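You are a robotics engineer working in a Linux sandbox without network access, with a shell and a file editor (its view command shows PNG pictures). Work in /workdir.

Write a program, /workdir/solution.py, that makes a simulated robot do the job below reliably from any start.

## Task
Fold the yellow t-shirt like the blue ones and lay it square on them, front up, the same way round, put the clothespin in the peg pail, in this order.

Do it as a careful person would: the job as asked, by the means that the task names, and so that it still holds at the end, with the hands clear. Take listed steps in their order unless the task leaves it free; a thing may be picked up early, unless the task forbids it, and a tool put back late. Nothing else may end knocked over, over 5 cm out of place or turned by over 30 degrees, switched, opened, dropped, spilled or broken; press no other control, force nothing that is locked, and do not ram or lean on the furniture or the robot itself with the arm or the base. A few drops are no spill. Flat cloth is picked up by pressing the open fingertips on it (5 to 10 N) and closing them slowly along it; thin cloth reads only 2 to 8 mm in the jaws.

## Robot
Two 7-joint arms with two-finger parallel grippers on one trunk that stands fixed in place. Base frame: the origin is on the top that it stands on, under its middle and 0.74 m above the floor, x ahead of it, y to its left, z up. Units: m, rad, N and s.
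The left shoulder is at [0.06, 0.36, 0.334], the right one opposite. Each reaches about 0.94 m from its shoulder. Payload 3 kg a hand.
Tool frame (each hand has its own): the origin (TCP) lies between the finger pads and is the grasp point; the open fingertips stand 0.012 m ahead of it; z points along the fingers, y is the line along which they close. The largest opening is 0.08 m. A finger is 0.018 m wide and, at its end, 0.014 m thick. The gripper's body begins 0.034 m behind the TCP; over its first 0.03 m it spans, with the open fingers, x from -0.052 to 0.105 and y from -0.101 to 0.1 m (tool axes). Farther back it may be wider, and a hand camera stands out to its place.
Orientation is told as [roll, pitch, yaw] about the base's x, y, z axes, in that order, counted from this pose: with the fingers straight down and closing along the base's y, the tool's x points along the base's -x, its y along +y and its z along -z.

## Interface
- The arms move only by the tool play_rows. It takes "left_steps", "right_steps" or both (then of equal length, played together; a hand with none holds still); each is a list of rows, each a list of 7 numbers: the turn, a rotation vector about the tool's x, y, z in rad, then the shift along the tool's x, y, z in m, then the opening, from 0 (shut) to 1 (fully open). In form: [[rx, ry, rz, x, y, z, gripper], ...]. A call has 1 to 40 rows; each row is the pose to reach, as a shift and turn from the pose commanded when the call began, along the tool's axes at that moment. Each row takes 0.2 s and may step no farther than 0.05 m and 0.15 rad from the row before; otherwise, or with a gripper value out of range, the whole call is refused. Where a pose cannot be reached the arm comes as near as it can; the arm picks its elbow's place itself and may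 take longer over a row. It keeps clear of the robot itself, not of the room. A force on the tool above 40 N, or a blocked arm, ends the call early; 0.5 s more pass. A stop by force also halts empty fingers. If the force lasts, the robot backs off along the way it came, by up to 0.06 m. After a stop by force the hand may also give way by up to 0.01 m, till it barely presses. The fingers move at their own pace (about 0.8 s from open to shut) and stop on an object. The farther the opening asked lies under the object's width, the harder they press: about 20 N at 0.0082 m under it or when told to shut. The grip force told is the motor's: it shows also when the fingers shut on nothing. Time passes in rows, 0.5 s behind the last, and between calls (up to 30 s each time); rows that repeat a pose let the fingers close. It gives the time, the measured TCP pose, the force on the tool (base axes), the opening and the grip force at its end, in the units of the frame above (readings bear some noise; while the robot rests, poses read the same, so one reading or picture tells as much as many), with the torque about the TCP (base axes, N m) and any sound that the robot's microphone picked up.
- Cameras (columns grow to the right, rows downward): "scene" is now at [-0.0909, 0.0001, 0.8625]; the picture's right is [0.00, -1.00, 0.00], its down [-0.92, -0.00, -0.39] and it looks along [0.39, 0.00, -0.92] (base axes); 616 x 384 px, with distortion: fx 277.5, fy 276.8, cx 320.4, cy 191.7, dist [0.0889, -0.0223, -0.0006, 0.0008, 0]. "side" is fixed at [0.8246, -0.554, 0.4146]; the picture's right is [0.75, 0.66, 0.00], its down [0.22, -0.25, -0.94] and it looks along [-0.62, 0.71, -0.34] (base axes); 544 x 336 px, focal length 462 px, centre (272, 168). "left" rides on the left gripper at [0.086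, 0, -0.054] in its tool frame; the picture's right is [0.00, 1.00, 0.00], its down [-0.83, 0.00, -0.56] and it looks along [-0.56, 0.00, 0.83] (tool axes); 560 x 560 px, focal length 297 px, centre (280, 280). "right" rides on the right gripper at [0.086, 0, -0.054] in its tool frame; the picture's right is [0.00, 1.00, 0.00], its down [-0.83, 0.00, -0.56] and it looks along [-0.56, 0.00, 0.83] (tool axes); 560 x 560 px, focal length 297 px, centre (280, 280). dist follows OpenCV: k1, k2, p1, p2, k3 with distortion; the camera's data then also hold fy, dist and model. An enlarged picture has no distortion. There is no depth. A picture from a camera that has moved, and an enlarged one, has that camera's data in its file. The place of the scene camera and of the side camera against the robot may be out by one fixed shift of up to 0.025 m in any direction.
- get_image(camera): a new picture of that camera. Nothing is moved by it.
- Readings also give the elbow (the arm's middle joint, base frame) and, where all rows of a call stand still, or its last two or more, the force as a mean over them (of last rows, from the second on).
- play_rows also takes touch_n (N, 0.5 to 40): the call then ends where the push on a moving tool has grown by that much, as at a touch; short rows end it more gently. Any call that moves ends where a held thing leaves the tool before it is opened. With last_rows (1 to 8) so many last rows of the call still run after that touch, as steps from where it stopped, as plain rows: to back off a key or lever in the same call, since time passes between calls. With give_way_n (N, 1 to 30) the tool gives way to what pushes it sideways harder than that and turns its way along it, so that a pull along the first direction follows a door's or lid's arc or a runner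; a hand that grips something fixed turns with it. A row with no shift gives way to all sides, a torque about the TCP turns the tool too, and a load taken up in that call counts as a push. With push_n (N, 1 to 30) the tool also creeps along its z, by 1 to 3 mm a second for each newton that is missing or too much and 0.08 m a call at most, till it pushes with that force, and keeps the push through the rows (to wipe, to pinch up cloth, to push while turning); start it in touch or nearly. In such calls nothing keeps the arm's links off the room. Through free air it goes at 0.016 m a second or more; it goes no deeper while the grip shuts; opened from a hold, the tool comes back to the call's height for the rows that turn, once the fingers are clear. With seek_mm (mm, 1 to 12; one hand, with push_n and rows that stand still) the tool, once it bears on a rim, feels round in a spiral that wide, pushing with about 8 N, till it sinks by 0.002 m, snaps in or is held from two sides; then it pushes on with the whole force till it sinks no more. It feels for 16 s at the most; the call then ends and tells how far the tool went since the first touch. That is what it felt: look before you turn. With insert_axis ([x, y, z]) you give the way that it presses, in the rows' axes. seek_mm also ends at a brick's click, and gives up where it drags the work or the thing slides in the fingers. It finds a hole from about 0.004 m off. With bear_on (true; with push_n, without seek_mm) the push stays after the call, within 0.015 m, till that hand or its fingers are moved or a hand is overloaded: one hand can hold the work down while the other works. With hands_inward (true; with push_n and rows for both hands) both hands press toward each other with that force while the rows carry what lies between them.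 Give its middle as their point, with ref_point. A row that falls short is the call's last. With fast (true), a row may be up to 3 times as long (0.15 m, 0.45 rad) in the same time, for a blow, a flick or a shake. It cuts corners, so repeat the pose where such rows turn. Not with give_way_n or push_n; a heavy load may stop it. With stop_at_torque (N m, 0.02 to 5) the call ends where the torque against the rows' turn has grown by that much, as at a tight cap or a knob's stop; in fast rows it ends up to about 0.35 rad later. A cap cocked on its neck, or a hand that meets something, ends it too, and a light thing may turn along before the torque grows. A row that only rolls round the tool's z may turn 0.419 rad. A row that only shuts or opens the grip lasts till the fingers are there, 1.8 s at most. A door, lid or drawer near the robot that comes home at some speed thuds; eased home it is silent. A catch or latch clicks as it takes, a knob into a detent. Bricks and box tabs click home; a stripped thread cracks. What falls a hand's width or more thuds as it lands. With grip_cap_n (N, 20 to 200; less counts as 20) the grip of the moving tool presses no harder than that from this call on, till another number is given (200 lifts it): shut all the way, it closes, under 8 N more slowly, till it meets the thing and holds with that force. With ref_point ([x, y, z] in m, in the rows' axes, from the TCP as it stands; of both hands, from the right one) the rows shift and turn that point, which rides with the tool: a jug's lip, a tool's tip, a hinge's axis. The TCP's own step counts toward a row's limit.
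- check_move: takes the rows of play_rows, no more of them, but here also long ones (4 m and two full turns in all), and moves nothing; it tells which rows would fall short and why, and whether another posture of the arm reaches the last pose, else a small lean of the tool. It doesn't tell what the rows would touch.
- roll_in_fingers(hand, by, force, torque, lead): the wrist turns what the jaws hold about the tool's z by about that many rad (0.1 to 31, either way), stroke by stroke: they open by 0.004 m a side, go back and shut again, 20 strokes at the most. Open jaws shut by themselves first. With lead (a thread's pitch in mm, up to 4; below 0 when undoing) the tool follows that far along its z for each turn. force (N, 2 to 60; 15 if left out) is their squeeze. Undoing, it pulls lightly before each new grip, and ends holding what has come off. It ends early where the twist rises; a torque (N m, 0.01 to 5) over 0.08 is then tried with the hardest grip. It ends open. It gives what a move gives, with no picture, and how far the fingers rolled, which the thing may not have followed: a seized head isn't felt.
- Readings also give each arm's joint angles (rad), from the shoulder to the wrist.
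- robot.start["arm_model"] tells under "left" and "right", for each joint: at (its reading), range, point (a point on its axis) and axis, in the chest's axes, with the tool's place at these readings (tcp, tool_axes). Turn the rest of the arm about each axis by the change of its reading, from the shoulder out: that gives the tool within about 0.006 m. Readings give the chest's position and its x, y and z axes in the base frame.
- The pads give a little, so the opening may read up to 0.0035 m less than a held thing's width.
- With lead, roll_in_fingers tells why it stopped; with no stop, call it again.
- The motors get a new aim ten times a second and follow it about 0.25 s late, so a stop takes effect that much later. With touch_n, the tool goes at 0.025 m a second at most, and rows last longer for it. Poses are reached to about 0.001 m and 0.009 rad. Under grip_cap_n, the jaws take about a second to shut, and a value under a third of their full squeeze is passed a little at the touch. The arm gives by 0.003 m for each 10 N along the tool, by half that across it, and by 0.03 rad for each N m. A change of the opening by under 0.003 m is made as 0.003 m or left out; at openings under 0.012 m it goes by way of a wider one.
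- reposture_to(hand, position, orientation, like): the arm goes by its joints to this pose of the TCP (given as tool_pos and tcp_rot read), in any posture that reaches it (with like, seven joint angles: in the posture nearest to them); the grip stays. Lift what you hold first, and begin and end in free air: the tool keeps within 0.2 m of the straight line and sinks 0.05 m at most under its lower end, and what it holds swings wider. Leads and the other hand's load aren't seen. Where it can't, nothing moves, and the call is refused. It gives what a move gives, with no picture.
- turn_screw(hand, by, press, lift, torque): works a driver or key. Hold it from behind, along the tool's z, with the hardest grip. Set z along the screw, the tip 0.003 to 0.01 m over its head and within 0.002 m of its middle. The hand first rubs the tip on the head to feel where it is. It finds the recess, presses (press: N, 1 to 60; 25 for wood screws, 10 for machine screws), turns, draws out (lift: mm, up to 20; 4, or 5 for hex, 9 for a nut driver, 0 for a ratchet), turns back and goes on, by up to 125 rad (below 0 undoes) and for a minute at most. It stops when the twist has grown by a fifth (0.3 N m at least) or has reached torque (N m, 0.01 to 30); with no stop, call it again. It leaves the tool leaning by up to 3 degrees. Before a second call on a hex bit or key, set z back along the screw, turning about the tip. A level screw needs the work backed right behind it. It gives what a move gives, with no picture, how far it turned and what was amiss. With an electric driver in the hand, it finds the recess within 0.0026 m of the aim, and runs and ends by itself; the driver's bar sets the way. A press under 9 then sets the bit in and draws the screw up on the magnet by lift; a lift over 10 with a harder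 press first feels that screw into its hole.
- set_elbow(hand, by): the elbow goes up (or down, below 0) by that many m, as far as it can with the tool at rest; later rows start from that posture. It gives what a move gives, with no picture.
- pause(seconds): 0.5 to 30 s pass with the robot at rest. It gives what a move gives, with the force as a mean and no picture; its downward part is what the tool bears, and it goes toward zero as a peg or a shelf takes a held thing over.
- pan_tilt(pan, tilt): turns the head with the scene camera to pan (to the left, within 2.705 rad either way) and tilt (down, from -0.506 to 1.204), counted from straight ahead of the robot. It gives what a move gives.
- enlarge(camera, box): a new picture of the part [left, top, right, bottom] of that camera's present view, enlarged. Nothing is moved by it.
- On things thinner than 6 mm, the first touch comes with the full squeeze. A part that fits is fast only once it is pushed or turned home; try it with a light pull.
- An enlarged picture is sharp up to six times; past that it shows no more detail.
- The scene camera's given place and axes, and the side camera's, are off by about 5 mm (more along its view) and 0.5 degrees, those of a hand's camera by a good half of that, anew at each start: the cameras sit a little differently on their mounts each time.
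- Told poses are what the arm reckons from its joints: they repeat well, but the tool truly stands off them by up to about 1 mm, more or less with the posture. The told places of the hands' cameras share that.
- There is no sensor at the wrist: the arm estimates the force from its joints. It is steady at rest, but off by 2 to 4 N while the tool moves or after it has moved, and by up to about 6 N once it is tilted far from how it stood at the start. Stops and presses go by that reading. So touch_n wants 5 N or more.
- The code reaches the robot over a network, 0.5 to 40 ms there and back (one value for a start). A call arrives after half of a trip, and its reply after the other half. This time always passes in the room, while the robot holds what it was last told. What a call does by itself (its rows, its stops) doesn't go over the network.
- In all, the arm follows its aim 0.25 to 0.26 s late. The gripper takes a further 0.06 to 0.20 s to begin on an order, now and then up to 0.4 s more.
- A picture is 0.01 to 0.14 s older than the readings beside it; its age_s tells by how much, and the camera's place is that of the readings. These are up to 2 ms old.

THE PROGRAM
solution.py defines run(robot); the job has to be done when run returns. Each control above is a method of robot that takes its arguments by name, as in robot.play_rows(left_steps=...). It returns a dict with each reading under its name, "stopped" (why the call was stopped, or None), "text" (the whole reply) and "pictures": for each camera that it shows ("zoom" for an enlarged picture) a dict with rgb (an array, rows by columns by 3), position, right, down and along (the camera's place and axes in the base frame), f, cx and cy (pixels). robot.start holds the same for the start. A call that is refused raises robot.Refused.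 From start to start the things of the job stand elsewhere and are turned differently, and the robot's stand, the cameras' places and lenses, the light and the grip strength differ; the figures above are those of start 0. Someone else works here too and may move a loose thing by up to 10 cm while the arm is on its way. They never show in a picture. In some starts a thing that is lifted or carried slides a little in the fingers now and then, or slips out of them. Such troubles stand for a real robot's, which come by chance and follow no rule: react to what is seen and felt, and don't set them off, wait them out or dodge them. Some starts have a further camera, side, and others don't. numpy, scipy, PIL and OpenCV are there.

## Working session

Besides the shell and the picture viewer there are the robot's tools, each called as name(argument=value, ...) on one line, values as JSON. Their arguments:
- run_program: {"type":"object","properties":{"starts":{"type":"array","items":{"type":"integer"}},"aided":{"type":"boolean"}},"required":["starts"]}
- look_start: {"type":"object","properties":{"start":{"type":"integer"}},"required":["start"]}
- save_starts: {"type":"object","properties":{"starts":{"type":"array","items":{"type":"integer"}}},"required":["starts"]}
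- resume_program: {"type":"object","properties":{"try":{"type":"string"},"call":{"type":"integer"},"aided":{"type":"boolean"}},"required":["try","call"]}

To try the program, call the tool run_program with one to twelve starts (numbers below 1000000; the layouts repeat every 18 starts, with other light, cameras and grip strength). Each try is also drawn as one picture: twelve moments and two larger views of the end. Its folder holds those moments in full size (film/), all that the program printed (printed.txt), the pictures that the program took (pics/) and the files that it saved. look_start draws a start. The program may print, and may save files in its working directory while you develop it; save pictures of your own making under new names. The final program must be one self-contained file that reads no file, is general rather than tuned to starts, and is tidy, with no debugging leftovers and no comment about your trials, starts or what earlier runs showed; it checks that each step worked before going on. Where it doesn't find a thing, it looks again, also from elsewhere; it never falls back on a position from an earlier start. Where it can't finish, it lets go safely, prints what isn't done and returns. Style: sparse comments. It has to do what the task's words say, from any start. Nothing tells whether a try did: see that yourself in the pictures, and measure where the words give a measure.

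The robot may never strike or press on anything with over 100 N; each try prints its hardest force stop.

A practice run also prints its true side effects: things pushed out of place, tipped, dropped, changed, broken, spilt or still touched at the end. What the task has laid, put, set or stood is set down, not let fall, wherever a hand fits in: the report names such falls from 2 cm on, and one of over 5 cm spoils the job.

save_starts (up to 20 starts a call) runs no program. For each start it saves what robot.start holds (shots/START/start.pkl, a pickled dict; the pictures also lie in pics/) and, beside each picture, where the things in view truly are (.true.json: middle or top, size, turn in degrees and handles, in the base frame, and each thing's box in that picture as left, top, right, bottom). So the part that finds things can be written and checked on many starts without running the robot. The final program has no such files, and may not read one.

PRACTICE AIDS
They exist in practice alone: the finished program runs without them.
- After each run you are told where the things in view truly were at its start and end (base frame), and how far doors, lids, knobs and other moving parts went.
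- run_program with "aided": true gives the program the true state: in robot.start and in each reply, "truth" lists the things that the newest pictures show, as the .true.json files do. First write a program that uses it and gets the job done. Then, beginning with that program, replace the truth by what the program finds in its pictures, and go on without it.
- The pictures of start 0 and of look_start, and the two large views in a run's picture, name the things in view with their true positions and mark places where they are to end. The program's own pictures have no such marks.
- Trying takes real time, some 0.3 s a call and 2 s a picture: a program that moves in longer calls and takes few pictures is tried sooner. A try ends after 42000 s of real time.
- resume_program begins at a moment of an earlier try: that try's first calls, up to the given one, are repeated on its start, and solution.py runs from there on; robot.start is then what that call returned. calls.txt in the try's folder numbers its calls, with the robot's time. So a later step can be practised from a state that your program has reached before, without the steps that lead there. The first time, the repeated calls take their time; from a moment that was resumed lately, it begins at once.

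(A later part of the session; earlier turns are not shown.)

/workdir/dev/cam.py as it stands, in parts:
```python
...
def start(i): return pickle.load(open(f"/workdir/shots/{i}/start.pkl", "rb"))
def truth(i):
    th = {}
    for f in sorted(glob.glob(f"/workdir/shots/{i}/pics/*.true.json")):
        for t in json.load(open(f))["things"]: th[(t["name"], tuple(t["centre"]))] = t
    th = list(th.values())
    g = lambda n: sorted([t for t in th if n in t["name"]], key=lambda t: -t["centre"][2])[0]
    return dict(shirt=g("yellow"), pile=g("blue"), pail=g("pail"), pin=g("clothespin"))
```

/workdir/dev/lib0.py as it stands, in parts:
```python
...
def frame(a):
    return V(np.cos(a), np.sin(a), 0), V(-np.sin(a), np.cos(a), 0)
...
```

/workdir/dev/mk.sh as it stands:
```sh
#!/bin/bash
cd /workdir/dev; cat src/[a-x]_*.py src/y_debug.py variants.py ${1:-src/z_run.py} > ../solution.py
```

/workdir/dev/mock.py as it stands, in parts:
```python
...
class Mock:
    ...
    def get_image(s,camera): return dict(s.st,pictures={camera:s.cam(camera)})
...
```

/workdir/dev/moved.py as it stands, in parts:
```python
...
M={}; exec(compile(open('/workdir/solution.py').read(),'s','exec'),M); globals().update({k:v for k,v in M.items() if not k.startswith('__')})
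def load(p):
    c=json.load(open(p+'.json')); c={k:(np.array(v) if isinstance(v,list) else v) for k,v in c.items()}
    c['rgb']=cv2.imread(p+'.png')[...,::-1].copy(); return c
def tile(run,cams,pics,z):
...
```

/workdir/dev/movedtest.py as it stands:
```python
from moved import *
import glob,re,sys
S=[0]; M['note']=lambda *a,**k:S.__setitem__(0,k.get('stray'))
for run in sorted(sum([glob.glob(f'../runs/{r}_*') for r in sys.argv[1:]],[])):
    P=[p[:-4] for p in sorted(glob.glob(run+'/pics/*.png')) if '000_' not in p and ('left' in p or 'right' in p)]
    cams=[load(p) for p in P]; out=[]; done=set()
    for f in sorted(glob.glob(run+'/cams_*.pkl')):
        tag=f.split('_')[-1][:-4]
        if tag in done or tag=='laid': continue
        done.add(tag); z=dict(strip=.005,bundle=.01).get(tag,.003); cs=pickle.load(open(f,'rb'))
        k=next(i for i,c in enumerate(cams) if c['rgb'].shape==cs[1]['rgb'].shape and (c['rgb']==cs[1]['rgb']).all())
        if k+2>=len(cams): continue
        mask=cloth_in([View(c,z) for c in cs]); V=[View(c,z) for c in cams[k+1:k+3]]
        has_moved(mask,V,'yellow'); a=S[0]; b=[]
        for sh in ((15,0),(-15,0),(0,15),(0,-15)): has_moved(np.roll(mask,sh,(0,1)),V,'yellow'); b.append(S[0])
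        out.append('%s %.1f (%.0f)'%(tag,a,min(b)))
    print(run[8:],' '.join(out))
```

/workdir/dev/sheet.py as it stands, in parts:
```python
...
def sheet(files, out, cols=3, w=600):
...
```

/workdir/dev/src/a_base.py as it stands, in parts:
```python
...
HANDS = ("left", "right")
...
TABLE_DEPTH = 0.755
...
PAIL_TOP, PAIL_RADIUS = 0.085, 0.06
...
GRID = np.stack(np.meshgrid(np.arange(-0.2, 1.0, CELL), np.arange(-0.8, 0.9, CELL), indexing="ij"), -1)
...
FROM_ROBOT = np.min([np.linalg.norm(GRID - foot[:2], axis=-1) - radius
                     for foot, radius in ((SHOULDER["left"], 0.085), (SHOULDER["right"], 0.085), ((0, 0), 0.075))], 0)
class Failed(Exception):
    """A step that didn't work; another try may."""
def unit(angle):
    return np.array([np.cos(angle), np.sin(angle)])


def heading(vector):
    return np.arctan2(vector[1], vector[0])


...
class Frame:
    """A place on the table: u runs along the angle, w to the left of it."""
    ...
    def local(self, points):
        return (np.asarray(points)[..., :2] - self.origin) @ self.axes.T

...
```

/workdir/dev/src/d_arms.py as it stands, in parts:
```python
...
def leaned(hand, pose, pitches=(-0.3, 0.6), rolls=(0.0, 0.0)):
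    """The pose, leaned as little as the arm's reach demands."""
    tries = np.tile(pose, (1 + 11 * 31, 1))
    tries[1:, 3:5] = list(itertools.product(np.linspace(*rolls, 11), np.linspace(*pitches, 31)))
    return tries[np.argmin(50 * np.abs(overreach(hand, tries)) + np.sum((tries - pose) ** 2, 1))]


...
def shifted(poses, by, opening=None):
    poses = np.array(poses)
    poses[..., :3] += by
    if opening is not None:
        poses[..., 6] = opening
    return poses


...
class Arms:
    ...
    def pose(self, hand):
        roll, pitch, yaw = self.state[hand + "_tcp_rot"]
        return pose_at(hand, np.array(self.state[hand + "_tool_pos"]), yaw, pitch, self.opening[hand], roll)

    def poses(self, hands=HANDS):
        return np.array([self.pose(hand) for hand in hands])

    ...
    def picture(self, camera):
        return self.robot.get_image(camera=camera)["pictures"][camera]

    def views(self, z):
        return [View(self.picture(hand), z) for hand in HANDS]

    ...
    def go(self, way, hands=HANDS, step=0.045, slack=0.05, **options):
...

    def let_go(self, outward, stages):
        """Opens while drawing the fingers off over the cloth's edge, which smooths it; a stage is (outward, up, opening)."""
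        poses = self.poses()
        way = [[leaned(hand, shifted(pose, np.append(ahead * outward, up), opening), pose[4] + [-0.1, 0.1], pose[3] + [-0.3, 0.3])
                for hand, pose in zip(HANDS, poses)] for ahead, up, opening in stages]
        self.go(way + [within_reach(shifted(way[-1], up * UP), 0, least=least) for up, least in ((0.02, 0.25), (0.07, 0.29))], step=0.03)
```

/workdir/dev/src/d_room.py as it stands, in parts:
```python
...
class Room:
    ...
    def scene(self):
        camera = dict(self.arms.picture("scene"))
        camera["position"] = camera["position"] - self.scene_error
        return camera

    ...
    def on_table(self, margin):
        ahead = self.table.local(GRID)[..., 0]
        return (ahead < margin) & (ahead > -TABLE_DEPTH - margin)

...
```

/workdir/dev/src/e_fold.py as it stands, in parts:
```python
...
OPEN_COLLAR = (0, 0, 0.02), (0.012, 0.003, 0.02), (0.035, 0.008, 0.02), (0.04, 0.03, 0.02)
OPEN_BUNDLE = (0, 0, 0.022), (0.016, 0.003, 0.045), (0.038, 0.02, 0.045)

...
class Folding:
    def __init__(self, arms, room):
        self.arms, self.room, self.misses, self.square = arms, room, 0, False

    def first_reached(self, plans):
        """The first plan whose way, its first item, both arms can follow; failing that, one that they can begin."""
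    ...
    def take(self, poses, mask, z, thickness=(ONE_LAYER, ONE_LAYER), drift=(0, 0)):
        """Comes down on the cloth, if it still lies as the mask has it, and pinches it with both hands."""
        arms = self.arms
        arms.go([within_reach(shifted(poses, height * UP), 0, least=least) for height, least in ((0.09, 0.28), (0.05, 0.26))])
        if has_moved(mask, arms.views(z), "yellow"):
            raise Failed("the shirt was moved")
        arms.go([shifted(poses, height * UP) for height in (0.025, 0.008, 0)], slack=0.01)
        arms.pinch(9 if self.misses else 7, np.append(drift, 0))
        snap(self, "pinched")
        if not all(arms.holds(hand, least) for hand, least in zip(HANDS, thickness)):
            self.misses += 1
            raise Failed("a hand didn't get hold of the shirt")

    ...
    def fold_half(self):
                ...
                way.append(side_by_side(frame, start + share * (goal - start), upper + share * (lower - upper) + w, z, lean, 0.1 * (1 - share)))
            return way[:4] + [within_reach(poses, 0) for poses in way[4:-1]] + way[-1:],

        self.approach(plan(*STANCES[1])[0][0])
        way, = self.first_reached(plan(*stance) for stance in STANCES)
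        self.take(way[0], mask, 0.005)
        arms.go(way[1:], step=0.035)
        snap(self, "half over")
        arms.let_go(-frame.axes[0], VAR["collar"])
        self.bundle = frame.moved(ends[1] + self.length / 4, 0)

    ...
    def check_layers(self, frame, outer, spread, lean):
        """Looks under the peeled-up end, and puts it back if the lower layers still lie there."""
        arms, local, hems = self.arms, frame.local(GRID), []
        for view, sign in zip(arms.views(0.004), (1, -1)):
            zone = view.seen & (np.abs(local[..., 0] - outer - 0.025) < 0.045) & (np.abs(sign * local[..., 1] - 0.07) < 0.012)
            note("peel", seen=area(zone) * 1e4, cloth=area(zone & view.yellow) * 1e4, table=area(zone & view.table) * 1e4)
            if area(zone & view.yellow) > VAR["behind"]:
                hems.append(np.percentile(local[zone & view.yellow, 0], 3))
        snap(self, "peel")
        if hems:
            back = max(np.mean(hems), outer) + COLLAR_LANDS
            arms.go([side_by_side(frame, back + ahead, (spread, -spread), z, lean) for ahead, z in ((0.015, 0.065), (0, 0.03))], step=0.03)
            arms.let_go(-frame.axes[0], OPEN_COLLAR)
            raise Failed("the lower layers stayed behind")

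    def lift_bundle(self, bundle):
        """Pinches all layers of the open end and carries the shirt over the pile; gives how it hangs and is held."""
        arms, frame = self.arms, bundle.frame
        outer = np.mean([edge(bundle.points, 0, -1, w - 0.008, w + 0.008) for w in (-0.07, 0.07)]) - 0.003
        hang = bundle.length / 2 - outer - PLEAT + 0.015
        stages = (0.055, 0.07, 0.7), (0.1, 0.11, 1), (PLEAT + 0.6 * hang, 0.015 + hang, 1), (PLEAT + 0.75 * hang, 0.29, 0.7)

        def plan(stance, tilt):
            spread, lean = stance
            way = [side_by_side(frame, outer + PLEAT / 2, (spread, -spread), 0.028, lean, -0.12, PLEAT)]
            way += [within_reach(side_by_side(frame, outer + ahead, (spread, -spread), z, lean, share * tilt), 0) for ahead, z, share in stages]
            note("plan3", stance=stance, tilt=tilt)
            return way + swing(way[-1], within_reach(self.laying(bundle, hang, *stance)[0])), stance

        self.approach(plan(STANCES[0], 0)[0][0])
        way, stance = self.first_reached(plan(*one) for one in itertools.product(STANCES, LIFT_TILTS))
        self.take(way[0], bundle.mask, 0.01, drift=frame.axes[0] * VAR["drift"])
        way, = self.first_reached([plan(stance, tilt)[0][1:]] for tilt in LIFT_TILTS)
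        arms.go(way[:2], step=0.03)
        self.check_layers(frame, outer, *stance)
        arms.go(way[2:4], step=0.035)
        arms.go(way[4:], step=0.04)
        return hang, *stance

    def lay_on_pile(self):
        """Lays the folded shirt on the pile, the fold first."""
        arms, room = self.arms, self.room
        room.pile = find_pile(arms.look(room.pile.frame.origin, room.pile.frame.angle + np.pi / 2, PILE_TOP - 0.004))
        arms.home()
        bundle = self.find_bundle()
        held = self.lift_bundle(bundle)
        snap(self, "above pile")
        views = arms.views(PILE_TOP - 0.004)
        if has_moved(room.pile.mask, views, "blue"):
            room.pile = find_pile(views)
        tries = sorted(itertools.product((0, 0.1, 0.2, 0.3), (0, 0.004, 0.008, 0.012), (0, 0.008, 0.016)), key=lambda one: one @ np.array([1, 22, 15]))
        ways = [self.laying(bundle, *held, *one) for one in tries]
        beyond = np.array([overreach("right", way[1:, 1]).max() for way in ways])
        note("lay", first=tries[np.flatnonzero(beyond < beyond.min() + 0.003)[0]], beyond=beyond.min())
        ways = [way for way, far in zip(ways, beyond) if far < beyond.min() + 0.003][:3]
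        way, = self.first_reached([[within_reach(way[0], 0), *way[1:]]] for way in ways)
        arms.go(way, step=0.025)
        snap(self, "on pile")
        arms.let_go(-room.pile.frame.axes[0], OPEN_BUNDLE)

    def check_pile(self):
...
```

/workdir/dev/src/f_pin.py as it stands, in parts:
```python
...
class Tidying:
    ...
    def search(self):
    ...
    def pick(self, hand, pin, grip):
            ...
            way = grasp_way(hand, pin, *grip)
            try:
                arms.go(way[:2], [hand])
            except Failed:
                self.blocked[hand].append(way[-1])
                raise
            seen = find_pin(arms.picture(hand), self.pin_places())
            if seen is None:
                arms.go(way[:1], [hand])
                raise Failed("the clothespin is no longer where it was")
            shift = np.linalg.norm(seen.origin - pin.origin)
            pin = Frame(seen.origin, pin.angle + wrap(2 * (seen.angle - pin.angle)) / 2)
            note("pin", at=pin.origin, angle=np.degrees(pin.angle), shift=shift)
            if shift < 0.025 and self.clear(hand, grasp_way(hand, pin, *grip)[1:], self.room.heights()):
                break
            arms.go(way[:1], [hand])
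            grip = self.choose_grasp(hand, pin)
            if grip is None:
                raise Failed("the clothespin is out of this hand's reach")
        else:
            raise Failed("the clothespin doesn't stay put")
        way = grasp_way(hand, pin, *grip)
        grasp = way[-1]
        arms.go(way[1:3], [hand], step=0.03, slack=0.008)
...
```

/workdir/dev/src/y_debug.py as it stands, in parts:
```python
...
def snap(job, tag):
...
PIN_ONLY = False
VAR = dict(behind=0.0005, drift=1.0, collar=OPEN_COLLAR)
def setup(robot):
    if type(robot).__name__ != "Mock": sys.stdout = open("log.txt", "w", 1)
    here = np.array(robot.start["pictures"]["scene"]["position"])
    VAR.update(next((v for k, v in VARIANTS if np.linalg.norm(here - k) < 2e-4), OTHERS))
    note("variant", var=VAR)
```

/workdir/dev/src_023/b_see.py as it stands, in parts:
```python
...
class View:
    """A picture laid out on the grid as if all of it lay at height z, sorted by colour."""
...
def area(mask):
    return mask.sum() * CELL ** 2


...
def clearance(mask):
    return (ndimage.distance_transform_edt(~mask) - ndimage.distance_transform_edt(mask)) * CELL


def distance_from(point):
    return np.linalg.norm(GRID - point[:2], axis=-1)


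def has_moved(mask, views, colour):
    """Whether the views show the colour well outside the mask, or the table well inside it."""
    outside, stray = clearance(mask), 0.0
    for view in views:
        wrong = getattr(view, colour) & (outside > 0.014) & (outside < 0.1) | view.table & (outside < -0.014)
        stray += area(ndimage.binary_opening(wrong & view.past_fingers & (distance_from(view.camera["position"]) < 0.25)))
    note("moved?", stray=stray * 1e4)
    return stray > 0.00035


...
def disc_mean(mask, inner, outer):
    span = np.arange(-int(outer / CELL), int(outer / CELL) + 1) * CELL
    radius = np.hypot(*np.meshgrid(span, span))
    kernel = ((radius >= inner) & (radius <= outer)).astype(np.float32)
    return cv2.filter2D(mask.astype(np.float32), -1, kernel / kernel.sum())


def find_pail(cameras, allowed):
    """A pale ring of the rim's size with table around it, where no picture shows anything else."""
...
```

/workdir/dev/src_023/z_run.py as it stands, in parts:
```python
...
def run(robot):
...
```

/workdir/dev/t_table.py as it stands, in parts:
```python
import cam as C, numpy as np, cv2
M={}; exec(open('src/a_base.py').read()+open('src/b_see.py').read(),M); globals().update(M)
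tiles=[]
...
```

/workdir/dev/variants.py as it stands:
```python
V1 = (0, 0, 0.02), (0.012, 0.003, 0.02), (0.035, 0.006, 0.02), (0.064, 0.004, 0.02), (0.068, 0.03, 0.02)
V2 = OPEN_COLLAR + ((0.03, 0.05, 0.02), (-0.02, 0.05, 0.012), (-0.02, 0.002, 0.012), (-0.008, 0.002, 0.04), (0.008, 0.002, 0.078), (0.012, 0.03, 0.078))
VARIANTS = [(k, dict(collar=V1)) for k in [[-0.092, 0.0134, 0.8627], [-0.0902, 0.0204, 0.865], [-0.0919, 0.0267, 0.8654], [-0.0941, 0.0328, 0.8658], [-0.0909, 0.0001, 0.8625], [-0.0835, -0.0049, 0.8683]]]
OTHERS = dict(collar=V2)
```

```bash
cd /workdir/dev; cat pailtest.py; cat > pailtest2.py <<'E'
from moved import *
import re,sys
from multiprocessing import Pool
M['note']=lambda *a,**k:None
def fp(cameras, allowed, mode):
    score, elsewise = np.zeros((2, *GRID.shape[:2]), np.float32)
    for view in cameras:
        known = view.table | view.yellow | view.blue
        neg = view.table if mode==0 else view.table & ~view.pale
        inside = disc_mean(view.pale, PAIL_RADIUS - 0.012, PAIL_RADIUS - 0.002) - 2 * disc_mean(neg, 0, PAIL_RADIUS - 0.002)
        around = disc_mean(known if mode<2 else known&~view.pale, PAIL_RADIUS + 0.002, PAIL_RADIUS + 0.012)
        score += (inside > 0.4) * (around > 0.35) * np.maximum(inside + around - 1, 0) ** 2 / view.camera["position"][2]
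        elsewise = np.maximum(elsewise, disc_mean(known & ~view.pale, 0, 0.025))
    score *= allowed & (elsewise < 0.6) & (FROM_ROBOT > 0.04)
    best = np.unravel_index(np.argmax(score), score.shape)
    return GRID[best], float(score[best])
def job(run):
    s=int(run.split('start')[-1]); 
    t=json.load(open(glob.glob(f'../shots/{s%18}/pics/*scene.true.json')[0]))['things']
    log=open(run+'/log.txt').read()
    m=re.search(r'## room table=\[(.*?)\] angle=(\S+) pail=(\S+( \S+)?) error=\[(.*?)\]',log)
    if not m: return ''
    table=Frame(np.array(eval(m[1])),np.radians(float(m[2]))); err=np.array(eval(m[5])); ah=table.local(GRID)[...,0]; on=(ah<0)&(ah>-TABLE_DEPTH)
    rel=re.findall(r'## release fall=\S+ pose=\[(.*?)\]',log)
    if not rel: return ''
    at=np.array(eval(rel[-1]))[:2]
    P=[p[:-4] for p in sorted(glob.glob(run+'/pics/*.png')) if '000_' not in p and 'side' not in p]
    out=[]; last=None
    for i,p in enumerate(P):
        c=json.load(open(p+'.json')); pos=np.array(c['position'])
        if 'scene' in p:
            cams=[load(q) for q in P[i:i+3]]; cams[0]['position']=cams[0]['position']-err
            V=[View(c,PAIL_TOP) for c in cams]; al=on; tag='S'
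        elif np.linalg.norm(pos[:2]-at)<0.13 and pos[2]<0.24 and (last is None or np.linalg.norm(pos-last)>0.003) and i>len(P)-8:
            V=[View(load(p),PAIL_TOP)]; al=distance_from(at)<0.14; tag='H'; last=pos
        else: continue
        r=[fp(V,al,m) for m in (0,1,2)]
        out.append(tag+' '+' '.join('%.2f/%.0f'%(sc,1000*np.linalg.norm(q-r[2][0])) for q,sc in r)+' d%.0f'%(1000*np.linalg.norm(r[2][0]-at)))
    return run[8:]+' '+' | '.join(out)
with Pool(8) as p:
    for r in p.imap(job,sorted(sum([glob.glob(f'../runs/{r}_*') for r in sys.argv[1:]],[]))): 
        if r: print(r)
E
nproc; timeout 550 python3 pailtest2.py 022 023 024
```

```text
import sys, glob, os, numpy as np, cv2, cam as C, pickle
from moved import *
S=[0]
M['note']=lambda *a,**k:S.__setitem__(0,k.get('score'))
for run in sorted(glob.glob('../runs/018_*'))+sorted(glob.glob('../runs/019_*')):
    i=int(run.split('start')[1]); tr=C.truth(i); t=np.array(tr['pail']['centre'][:2])
    B=tr['shirt']['neck'][1]>0.1; table=Frame((0.3,-0.3),np.radians(-45)) if B else Frame((0.675,0),0)
    ah=table.local(GRID)[...,0]; ok=(ah<0)&(ah>-0.755)
    P=[p[:-4] for p in sorted(glob.glob(run+'/pics/*.png')) if '000_' not in p and 'side' not in p]
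    out=[]
    for k,p in enumerate(P):
        if 'scene' in p and len(out)<4:
            r=find_pail([load(q) for q in P[k:k+3]],ok); out.append('%s %.2f'%(None if r is None else np.round((r-t)*1000).astype(int),S[0]))
    out.append('||')
    for p in P:
        c=load(p)
        if np.linalg.norm(c['position'][:2]-t)<0.13 and c['position'][2]<0.27:
            r=find_pail([c],ok&(distance_from(t)<0.14)); out.append('%s %.2f'%(None if r is None else np.round((r-t)*1000).astype(int),S[0]))
    print(run[8:], ' '.join(out))
2
023_start0 S 0.68/3 0.87/3 0.60/0 d17 | S 1.11/3 1.24/3 0.60/0 d17 | H 3.26/0 3.29/0 3.17/0 d16 | H 3.10/0 3.11/0 3.01/0 d16
023_start1 S 0.93/0 1.74/0 1.12/0 d15 | S 0.57/3 1.14/3 0.67/0 d17 | H 2.10/0 2.41/0 2.34/0 d19 | H 2.24/0 2.61/0 2.50/0 d19
023_start12 S 0.87/2 0.99/0 0.87/0 d7 | S 0.67/17 0.77/17 0.43/0 d11 | S 0.50/6 0.60/6 0.44/0 d11 | S 0.85/8 0.94/8 0.61/0 d11 | H 2.47/0 2.47/0 2.37/0 d7 | H 2.25/0 2.25/0 2.11/0 d7
023_start16 S 1.49/4 1.52/3 1.18/0 d22 | S 1.89/2 1.89/2 1.27/0 d5 | H 2.76/2 2.80/2 2.47/0 d13 | H 3.18/0 3.25/0 2.91/0 d15
023_start17 S 0.39/6 0.50/6 0.34/0 d14 | S 1.10/4 1.19/4 0.62/0 d12 | S 1.03/3 1.14/3 0.61/0 d13 | S 1.10/4 1.13/4 0.62/0 d12 | S 1.08/4 1.15/4 0.63/0 d12 | H 2.63/0 2.63/0 2.47/0 d14 | H 2.67/0 2.67/0 2.51/0 d14
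023_start6 S 1.42/3 1.44/3 0.91/0 d11 | S 1.08/0 1.11/0 0.67/0 d13 | H 1.97/3 1.97/3 1.89/0 d22 | H 2.13/0 2.13/0 2.02/0 d20
023_start9 S 1.00/2 1.19/2 0.80/0 d10 | S 0.75/3 1.04/3 0.54/0 d7 | H 2.17/0 2.17/0 2.06/0 d15 | H 2.38/2 2.38/2 2.27/0 d16
024_start0 S 0.73/6 0.89/6 0.61/0 d5 | S 0.70/3 0.95/4 0.57/0 d4 | H 2.55/3 2.67/3 2.53/0 d7 | H 2.54/2 2.60/2 2.51/0 d7
024_start14 S 0.63/4 0.63/8 0.48/0 d6 | S 1.01/2 1.01/2 0.75/0 d3 | H 2.34/3 2.34/3 2.22/0 d7 | H 2.26/0 2.26/0 2.16/0 d7
024_start15 S 0.90/0 0.98/3 0.75/0 d8 | S 1.94/3 1.97/0 1.56/0 d3 | H 3.44/0 3.62/0 3.00/0 d4 | H 3.81/0 4.03/0 3.32/0 d6
024_start16 S 1.51/2 1.53/3 1.19/0 d31 | S 1.89/3 1.89/3 1.26/0 d13 | H 2.50/0 2.51/0 2.27/0 d23 | H 2.87/0 2.88/0 2.61/0 d23
024_start18 S 1.25/3 1.26/3 0.94/0 d4 | S 1.15/4 1.19/4 0.58/0 d4 | H 2.87/0 2.91/0 2.86/0 d2
024_start25 S 1.33/4 1.33/4 1.09/0 d4 | S 1.67/4 1.67/4 1.19/0 d4 | S 1.16/6 1.19/4 0.71/0 d7 | S 1.17/2 1.17/2 0.66/0 d4 | S 1.15/4 1.15/4 0.64/0 d6 | S 1.12/2 1.13/4 0.60/0 d4 | S 1.65/3 1.65/3 1.20/0 d3 | H 0.24/16 1.85/13 1.36/0 d7 | H 0.74/16 1.99/7 1.49/0 d12
024_start33 S 0.94/3 0.94/2 0.69/0 d8 | S 1.49/3 1.50/3 1.12/0 d3 | H 3.14/2 3.16/2 2.80/0 d2
024_start34 S 0.56/4 0.59/3 0.53/0 d21 | S 1.78/0 1.79/0 1.34/0 d2 | H 3.82/3 3.85/3 3.43/0 d2 | H 3.78/0 3.84/0 3.54/0 d5
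024_start35 S 0.36/2 0.42/1145 0.32/0 d4 | S 1.15/0 1.15/0 0.92/0 d2 | H 2.80/0 2.83/0 2.69/0 d2 | H 2.78/0 2.78/0 2.69/0 d2
024_start5 S 1.01/3 1.06/3 0.66/0 d14 | S 0.87/3 1.12/3 0.75/0 d14 | H 1.88/2 1.88/2 1.60/0 d9 | H 1.92/2 1.92/2 1.59/0 d7
```

```bash
cd /workdir/dev; cp -r src src_024; python3 - <<'E'
p='src/b_see.py'; s=open(p).read()
s=s.replace('''        known = view.table | view.yellow | view.blue
        inside = disc_mean(view.pale, PAIL_RADIUS - 0.012, PAIL_RADIUS - 0.002) - 2 * disc_mean(view.table, 0, PAIL_RADIUS - 0.002)
''','''        known = (view.table | view.yellow | view.blue) & ~view.pale
        inside = disc_mean(view.pale, PAIL_RADIUS - 0.012, PAIL_RADIUS - 0.002) - 2 * disc_mean(known & view.table, 0, PAIL_RADIUS - 0.002)
''').replace("disc_mean(known & ~view.pale, 0, 0.025)","disc_mean(known, 0, 0.025)")
open(p,'w').write(s)
E
./mk.sh; (timeout 550 python3 pailtest.py > /tmp/pt.txt &) ; timeout 550 python3 movedtest.py 023 024; cat /tmp/pt.txt | cut -c1-200
```

```text
023_start0 shirt 0.0 (5) turned 0.0 (23) strip 0.0 (16) bundle 0.0 (19)
023_start1 shirt 0.0 (4) turned 0.0 (22) strip 0.0 (18) bundle 0.0 (21)
023_start12 shirt 0.0 (6) turned 0.0 (21) strip 0.0 (24) bundle 0.0 (28)
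023_start14 shirt 0.0 (4) turned 0.0 (43)
023_start15 shirt 0.0 (28) turned 0.0 (22) strip 0.0 (25) bundle 1.8 (35)
023_start16 shirt 0.0 (10) turned 0.0 (22) strip 0.0 (20) bundle 0.0 (28)
023_start17 shirt 0.0 (7) turned 0.0 (22) strip 0.0 (13) bundle 0.0 (22)
023_start5 shirt 0.0 (5) turned 0.0 (17) strip 0.0 (24) bundle 0.0 (29)
023_start6 shirt 0.0 (7) turned 0.0 (22) strip 0.0 (17) bundle 0.0 (24)
023_start9 shirt 0.0 (5) turned 0.0 (19) strip 0.0 (20) bundle 0.0 (14)
024_start0 shirt 0.0 (5) turned 0.0 (21) strip 0.0 (19) bundle 0.0 (22)
024_start14 shirt 0.0 (4) turned 0.0 (22) strip 0.0 (16) bundle 0.0 (22)
024_start15 shirt 0.0 (29) turned 0.0 (21) strip 0.0 (24) bundle 0.0 (33)
024_start16 shirt 0.0 (11) turned 0.0 (23) strip 0.0 (23) bundle 0.0 (28)
024_start17 shirt 0.0 (7) turned 0.0 (22) strip 0.0 (12) bundle 0.0 (22)
024_start18 shirt 0.0 (5) turned 0.0 (21) strip 0.0 (25) bundle 0.0 (29)
024_start25 shirt 0.0 (18) turned 0.0 (19) strip 0.0 (22) bundle 0.0 (26)
024_start33 shirt 0.0 (25) turned 0.0 (21) strip 0.0 (13) bundle 0.0 (29)
024_start34 shirt 0.0 (12) turned 0.0 (11) strip 0.0 (24) bundle 0.0 (35)
024_start35 shirt 0.0 (7) turned 0.0 (20) strip 0.0 (21) bundle 0.0 (30)
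024_start5 shirt 0.0 (5) turned 0.0 (17) strip 0.0 (24) bundle 0.0 (26)
024_start7 shirt 0.0 (15) turned 0.0 (19) strip 0.0 (17) bundle 0.0 (31)
018_start0 [-3 -6] 0.60 [-3 -6] 0.60 || [5 2] 2.79 [5 2] 2.75 [5 2] 2.78 [5 2] 2.74
018_start12 [10  3] 0.61 [ 2 31] 0.46 || [2 3] 2.29 [2 3] 2.33 [2 1] 2.79 [2 1] 2.76
018_start13 [-1 -4] 0.99 [-7  4] 1.09 [-7  4] 1.07 [-7  4] 1.08 ||
018_start16 [5 9] 0.88 [-5 -5] 1.26 || [-1  3] 2.31 [-1  3] 2.29 [-1  3] 2.72 [-1  3] 2.76
018_start17 [13 -5] 0.33 [11 -1] 0.75 [11 -3] 0.75 || [7 3] 1.59 [7 5] 1.58 [7 3] 2.08 [7 3] 2.08
018_start3 [20  6] 0.31 [16  0] 0.55 || [ 8 -2] 1.84 [ 8 -2] 1.87 [ 8 -2] 1.89 [ 8 -2] 1.88
018_start5 [ -1 -10] 0.64 [ -1 -12] 0.72 || [ 5 -2] 1.85 [ 5 -2] 1.89 [ 7 -4] 1.97 [ 7 -4] 1.95
018_start7 [-4  5] 1.01 [-4  7] 1.50 || [ 0 -1] 3.56 [ 0 -1] 3.70 [ 0 -1] 2.78 [ 0 -1] 2.74 [ 0 -1] 3.63 [ 0 -1] 3.63
019_start0 [-3 -6] 0.60 ||
019_start10 [-6  2] 1.16 ||
019_start11 [-5 12] 0.59 ||
019_start16 [3 7] 0.91 ||
019_start2 [ 2 19] 0.70 ||
019_start3 [18  4] 0.31 ||
019_start4 [6 2] 0.76 ||
019_start7 [-4  5] 0.97 [-4  7] 1.46 || [ 0 -1] 3.51 [ 0 -1] 3.55 [ 0 -1] 2.80 [ 0 -1] 2.84 [ 0 -1] 3.62 [ 0 -1] 3.71
019_start8 [ 3 14] 0.45 ||
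019_start9 [9 2] 0.53 [ 7 -6] 0.50 [ 5 -6] 0.52 ||
```

```bash
cd /workdir/runs; for r in 022_* 023_* 024_*; do echo -n "$r: "; grep -h "moved?" $r/log.txt | sed 's/.*stray=//' | awk '{printf "%.1f ", $1}'; echo; done; ls 024_start17/pics | grep -v json | tail -30 | tr '\n' ' '; ls 024_start7/pics | grep -v json | tail -30 | tr '\n' ' '
```

```text
022_start0: 
022_start13: 
022_start17: 
022_start2: 
022_start6: 
022_start9: 
023_start0: 0.0 0.0 0.0 0.0 0.0 
023_start1: 0.0 0.0 0.0 0.0 0.0 
023_start12: 0.0 0.0 0.0 0.0 0.0 
023_start14: 0.0 
023_start15: 0.0 0.0 0.0 1.8 0.0 
023_start16: 0.0 0.0 0.0 0.0 0.0 
023_start17: 0.0 0.0 0.0 0.0 0.0 
023_start5: 0.0 0.0 0.0 0.0 0.0 
023_start6: 0.0 0.0 0.0 0.0 0.0 
023_start9: 0.0 0.0 0.0 0.0 0.0 
024_start0: 0.0 0.0 0.0 0.0 0.0 
024_start14: 0.0 0.0 0.0 2.3 0.0 
024_start15: 0.0 0.0 0.0 2.5 0.0 
024_start16: 0.0 0.0 0.0 0.0 0.0 
024_start17: 0.0 0.0 0.0 4.1 4.2 3.7 3.5 
024_start18: 0.0 0.0 0.0 0.0 0.0 
024_start25: 0.0 0.0 0.0 3.0 0.0 
024_start33: 0.0 0.0 0.0 2.5 0.0 
024_start34: 0.0 0.0 0.0 0.8 0.0 
024_start35: 0.0 0.0 0.0 0.0 0.0 
024_start5: 0.0 0.0 0.0 0.0 0.0 
024_start7: 0.0 0.0 0.0 3.6 4.0 4.0 4.4 
123_right.png 128_left.png 129_right.png 130_side.png 131_left.png 132_right.png 142_left.png 143_right.png 151_left.png 152_right.png 153_side.png 154_left.png 155_right.png 160_left.png 161_right.png 162_side.png 163_left.png 164_right.png 174_left.png 175_right.png 183_left.png 184_right.png 185_side.png 186_left.png 187_right.png 192_left.png 193_right.png 194_side.png 195_left.png 196_right.png 124_right.png 129_left.png 130_right.png 131_side.png 132_left.png 133_right.png 143_left.png 144_right.png 152_left.png 153_right.png 154_side.png 155_left.png 156_right.png 161_left.png 162_right.png 163_side.png 164_left.png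 165_right.png 174_left.png 175_right.png 183_left.png 184_right.png 185_side.png 187_left.png 188_right.png 193_left.png 194_right.png 195_side.png 196_left.png 197_right.png 
```

```bash
cd /workdir/dev; python3 - <<'E'
from moved import *
M['note']=lambda *a,**k:None
a=tile('024_start17','cams_17_bundle',['192_left','193_right'],0.01)
b=tile('024_start7','cams_17_bundle',['193_left','194_right'],0.01)
cv2.imwrite('../pics/sheet.png',np.hstack([a,b]))
E
```

```text
(no output)
```

View /workdir/pics/sheet.png

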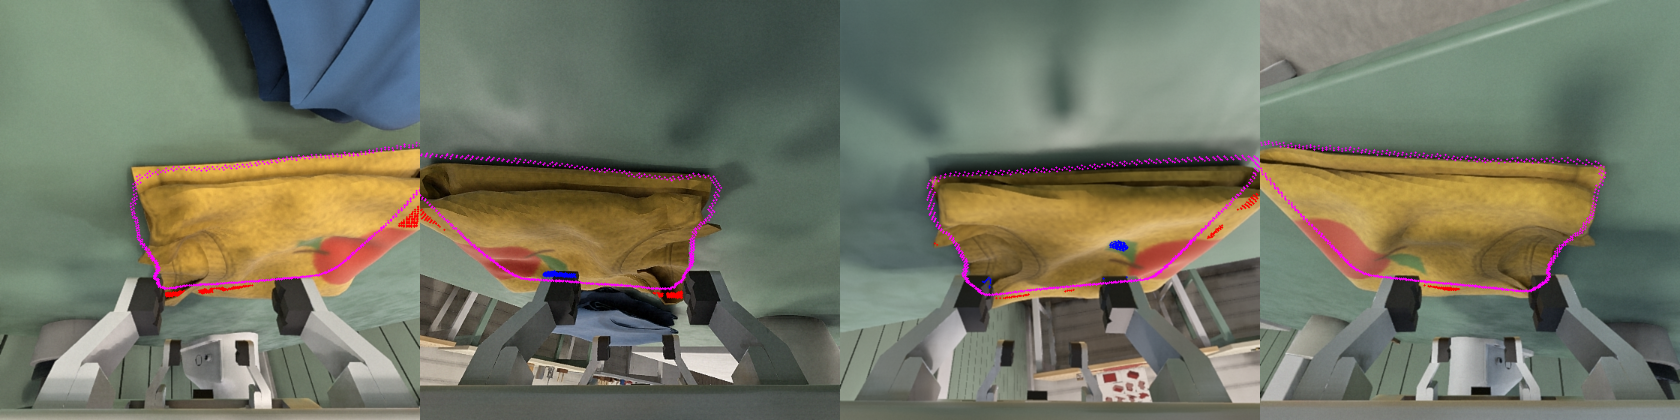

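```bash
cd /workdir/dev; python3 - <<'E'
def sub(p,*pairs):
    s=open(p).read()
    for a,b in pairs:
        assert s.count(a)==1,(p,a)
        s=s.replace(a,b)
    open(p,'w').write(s)
sub('src/b_see.py',
 ('''def has_moved(mask, views, colour):
    """Whether the views show the colour well outside the mask, or the table well inside it."""
    outside, stray = clearance(mask), 0.0
''','''def stray_area(mask, views, colour):
    """How much the views show of the colour well outside the mask, and of the table well inside it."""
    outside, stray = clearance(mask), 0.0
'''),
 ("    return stray > 0.00035\n","    return stray\n"))
sub('src/e_fold.py',
 ('''        self.arms, self.room, self.misses, self.square = arms, room, 0, False
''','''        self.arms, self.room, self.misses, self.square = arms, room, 0, False
        self.doubted = np.zeros(GRID.shape[:2], bool)
'''),
 ('''        if has_moved(mask, arms.views(z), "yellow"):
            raise Failed("the shirt was moved")
''','''        # Thick cloth strays more when seen at a slant; a second look that finds the same outline settles it.
        if area(mask ^ self.doubted) > 0.1 * area(mask) and stray_area(mask, arms.views(z), "yellow") > 0.0002 + 0.06 * z:
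            self.doubted = mask
            raise Failed("the shirt seems to have been moved")
'''),
 ('''has_moved(room.pile.mask, views, "blue")''','''stray_area(room.pile.mask, views, "blue") > 0.00035'''),
 ('''OPEN_BUNDLE = ''','''SMOOTH = (0.03, 0.05, 0.02), (-0.02, 0.05, 0.012), (-0.02, 0.002, 0.012), (-0.008, 0.002, 0.04), (0.008, 0.002, 0.078), (0.012, 0.03, 0.078)
OPEN_BUNDLE = '''),
 ('VAR["collar"]','OPEN_COLLAR + SMOOTH'),
 ('frame.axes[0] * VAR["drift"]','frame.axes[0]'),
 ('VAR["behind"]','0.0005'),
 ('''        arms.let_go(-room.pile.frame.axes[0], OPEN_BUNDLE)
''','''        base = arms.poses()
        arms.let_go(-room.pile.frame.axes[0], OPEN_BUNDLE)
        snap(self, "before")
        truth(self, "before")
        arms.let_go(-room.pile.frame.axes[0], VAR["pile"], base, VAR["apart"])
        snap(self, "after")
        truth(self, "after")
'''))
sub('src/d_arms.py',
 ("def let_go(self, outward, stages):","def let_go(self, outward, stages, base=None, apart=0):"),
 ('''        poses = self.poses()
        way = [[leaned(hand, shifted(pose, np.append(ahead * outward, up), opening), pose[4] + [-0.1, 0.1], pose[3] + [-0.3, 0.3])
''','''        poses = self.poses() if base is None else base
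        mid = poses[:, :2].mean(0)
        way = [[leaned(hand, shifted(pose, np.append(ahead * outward + apart * (np.clip((ahead + 0.03) / 0.035, 0, 1) - 0.6) * unit(heading(pose[:2] - mid)), up), opening), pose[4] + [-0.1, 0.1], pose[3] + [-0.3, 0.3])
'''))
sub('src/f_pin.py',
 ('''            arms.go(way[:1], [hand])
            if pail is None:
                pail = find_pail([room.scene()] + [arms.picture(one) for one in HANDS], room.on_table(0))
            if pail is None:
                raise Failed("the pail is no longer where it was")
''','''            arms.go(way[:1], [hand])
            if pail is None:
                pail = find_pail([room.scene()] + [arms.picture(one) for one in HANDS], room.on_table(0))
                if pail is None:
                    raise Failed("the pail is no longer where it was")
                if np.linalg.norm(pail - room.pail) < 0.008:
                    return way
'''))
sub('src/y_debug.py',
 ('VAR = dict(behind=0.0005, drift=1.0, collar=OPEN_COLLAR)','''def truth(job, tag):
    t = job.arms.robot.get_image(camera="scene").get("truth") or []
    for one in (t["things"] if isinstance(t, dict) else t):
        if "shirt" in one.get("name", ""): print("## truth", tag, {k: v for k, v in one.items() if k != "box"})
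VAR = {}'''),
 ('VAR.update(next((v for k, v in VARIANTS if np.linalg.norm(here - k) < 2e-4), OTHERS))','VAR.update(VARIANTS[int(abs(here).sum() * 1e4 + 0.5) % len(VARIANTS)])'))
open('variants.py','w').write('''def _s(z, a=-0.03): return (0.02, 0.05, 0.02), (a, 0.05, 0.012), (a, z, 0.012), (a + 0.012, z, 0.04), (a + 0.032, z, 0.078), (a + 0.036, 0.03, 0.078)
VARIANTS = [dict(pile=_s(0.003), apart=0), dict(pile=_s(-0.003), apart=0), dict(pile=_s(0.0), apart=0.02)]
''')
E
./mk.sh; timeout 500 python3 mock.py 0 2>&1 | tail -12 | cut -c1-200
```

```text
        ~~~~~^^^^^^^^^^^^^^^
  File "/workdir/dev/mock.py", line 66, in stage
    def stage(n,o=job): r.stage=n; t=r.time; getattr(o,n)(); return round(r.time-t,1)
                                             ~~~~~~~~~~~~^^
  File "solution.py", line 905, in lay_on_pile
    held = self.lift_bundle(bundle)
  File "solution.py", line 894, in lift_bundle
    self.check_layers(frame, outer, *stance)
    ~~~~~~~~~~~~~~~~~^^^^^^^^^^^^^^^^^^^^^^^
  File "solution.py", line 873, in check_layers
    raise Failed("the lower layers stayed behind")
Failed: the lower layers stayed behind
```

save_starts(starts=[36,37,38,39,40,41,42,43,44,45,46,47,48,49,50,51,52,53])

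```text
shots/36: start.pkl, pics/000_scene.true.json, pics/000_right.true.json, pics/000_left.true.json, pics/000_side.true.json
shots/37: start.pkl, pics/000_scene.true.json, pics/000_right.true.json, pics/000_left.true.json, pics/000_side.true.json
shots/38: start.pkl, pics/000_scene.true.json, pics/000_right.true.json, pics/000_left.true.json, pics/000_side.true.json
shots/39: start.pkl, pics/000_scene.true.json, pics/000_right.true.json, pics/000_left.true.json, pics/000_side.true.json
shots/40: start.pkl, pics/000_scene.true.json, pics/000_right.true.json, pics/000_left.true.json, pics/000_side.true.json
shots/41: start.pkl, pics/000_scene.true.json, pics/000_right.true.json, pics/000_left.true.json, pics/000_side.true.json
shots/42: start.pkl, pics/000_scene.true.json, pics/000_right.true.json, pics/000_left.true.json, pics/000_side.true.json
shots/43: start.pkl, pics/000_scene.true.json, pics/000_right.true.json, pics/000_left.true.json, pics/000_side.true.json
shots/44: start.pkl, pics/000_scene.true.json, pics/000_right.true.json, pics/000_left.true.json, pics/000_side.true.json
shots/45: start.pkl, pics/000_scene.true.json, pics/000_right.true.json, pics/000_left.true.json, pics/000_side.true.json
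shots/46: start.pkl, pics/000_scene.true.json, pics/000_right.true.json, pics/000_left.true.json, pics/000_side.true.json
shots/47: start.pkl, pics/000_scene.true.json, pics/000_right.true.json, pics/000_left.true.json, pics/000_side.true.json
shots/48: start.pkl, pics/000_scene.true.json, pics/000_right.true.json, pics/000_left.true.json, pics/000_side.true.json
shots/49: start.pkl, pics/000_scene.true.json, pics/000_right.true.json, pics/000_left.true.json, pics/000_side.true.json
shots/50: start.pkl, pics/000_scene.true.json, pics/000_right.true.json, pics/000_left.true.json, pics/000_side.true.json
shots/51: start.pkl, pics/000_scene.true.json, pics/000_right.true.json, pics/000_left.true.json, pics/000_side.true.json
shots/52: start.pkl, pics/000_scene.true.json, pics/000_right.true.json, pics/000_left.true.json, pics/000_side.true.json
shots/53: start.pkl, pics/000_scene.true.json, pics/000_right.true.json, pics/000_left.true.json, pics/000_side.true.json
```

```bash
cd /workdir/dev; grep -n "VAR\|has_moved\|check_layers\|setup\|note" mock.py; python3 - <<'E'
import pickle,numpy as np
for s in range(36,54):
    st=pickle.load(open(f'../shots/{s}/start.pkl','rb')); h=np.array(st['pictures']['scene']['position']); print(s,s%18,int(abs(h).sum()*1e4+0.5)%3,end=' | ')
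E
```

```text
78:    VAR["behind"]=2
87:    if len(sys.argv)>2 or len(sys.argv)==1: M['note']=lambda tag,**k: (note(tag,**k) if tag in os.environ.get('TAGS','').split() else None)
36 0 1 | 37 1 0 | 38 2 0 | 39 3 1 | 40 4 0 | 41 5 1 | 42 6 1 | 43 7 2 | 44 8 1 | 45 9 2 | 46 10 2 | 47 11 1 | 48 12 0 | 49 13 2 | 50 14 1 | 51 15 2 | 52 16 2 | 53 17 1 | 
```

```bash
cd /workdir/dev; sed -i 's/    VAR\["behind"\]=2/    Folding.check_layers=lambda *a:None; M["truth"]=lambda *a:None/' mock.py; timeout 500 python3 mock.py 0 2>&1 | tail -8 | cut -c1-200
```

```text
        ~~~~~^^^^^^^^^^^^^^^
  File "/workdir/dev/mock.py", line 66, in stage
    def stage(n,o=job): r.stage=n; t=r.time; getattr(o,n)(); return round(r.time-t,1)
                                             ~~~~~~~~~~~~^^
  File "solution.py", line 922, in lay_on_pile
    arms.let_go(-room.pile.frame.axes[0], VAR["pile"], base, VAR["apart"])
                                          ~~~^^^^^^^^
KeyError: 'pile'
```

```bash
cd /workdir/dev; sed -i 's/    Folding.check_layers=lambda/    VAR.update(VARIANTS[2]); Folding.check_layers=lambda/' mock.py; timeout 500 python3 mock.py 0 2>&1 | tail -8 | cut -c1-200
```

```text
## pin at=[0.006, 0.216] angle=48.814 shift=0.002
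## check text=every row is in reach
## check text=every row is in reach
## release fall=0.048 pose=[0.198, 0.224, 0.056, 0.0, 0.0, 2.094, 0.0]
## pail at=[0.2, 0.224] score=5.727
## check text=every row is in reach
0 times [29.1, 13.9, 19.1, 29.0, 1.7, 32.8]
     3 ('lay_on_pile', 'hands', np.float64(-0.004))
```

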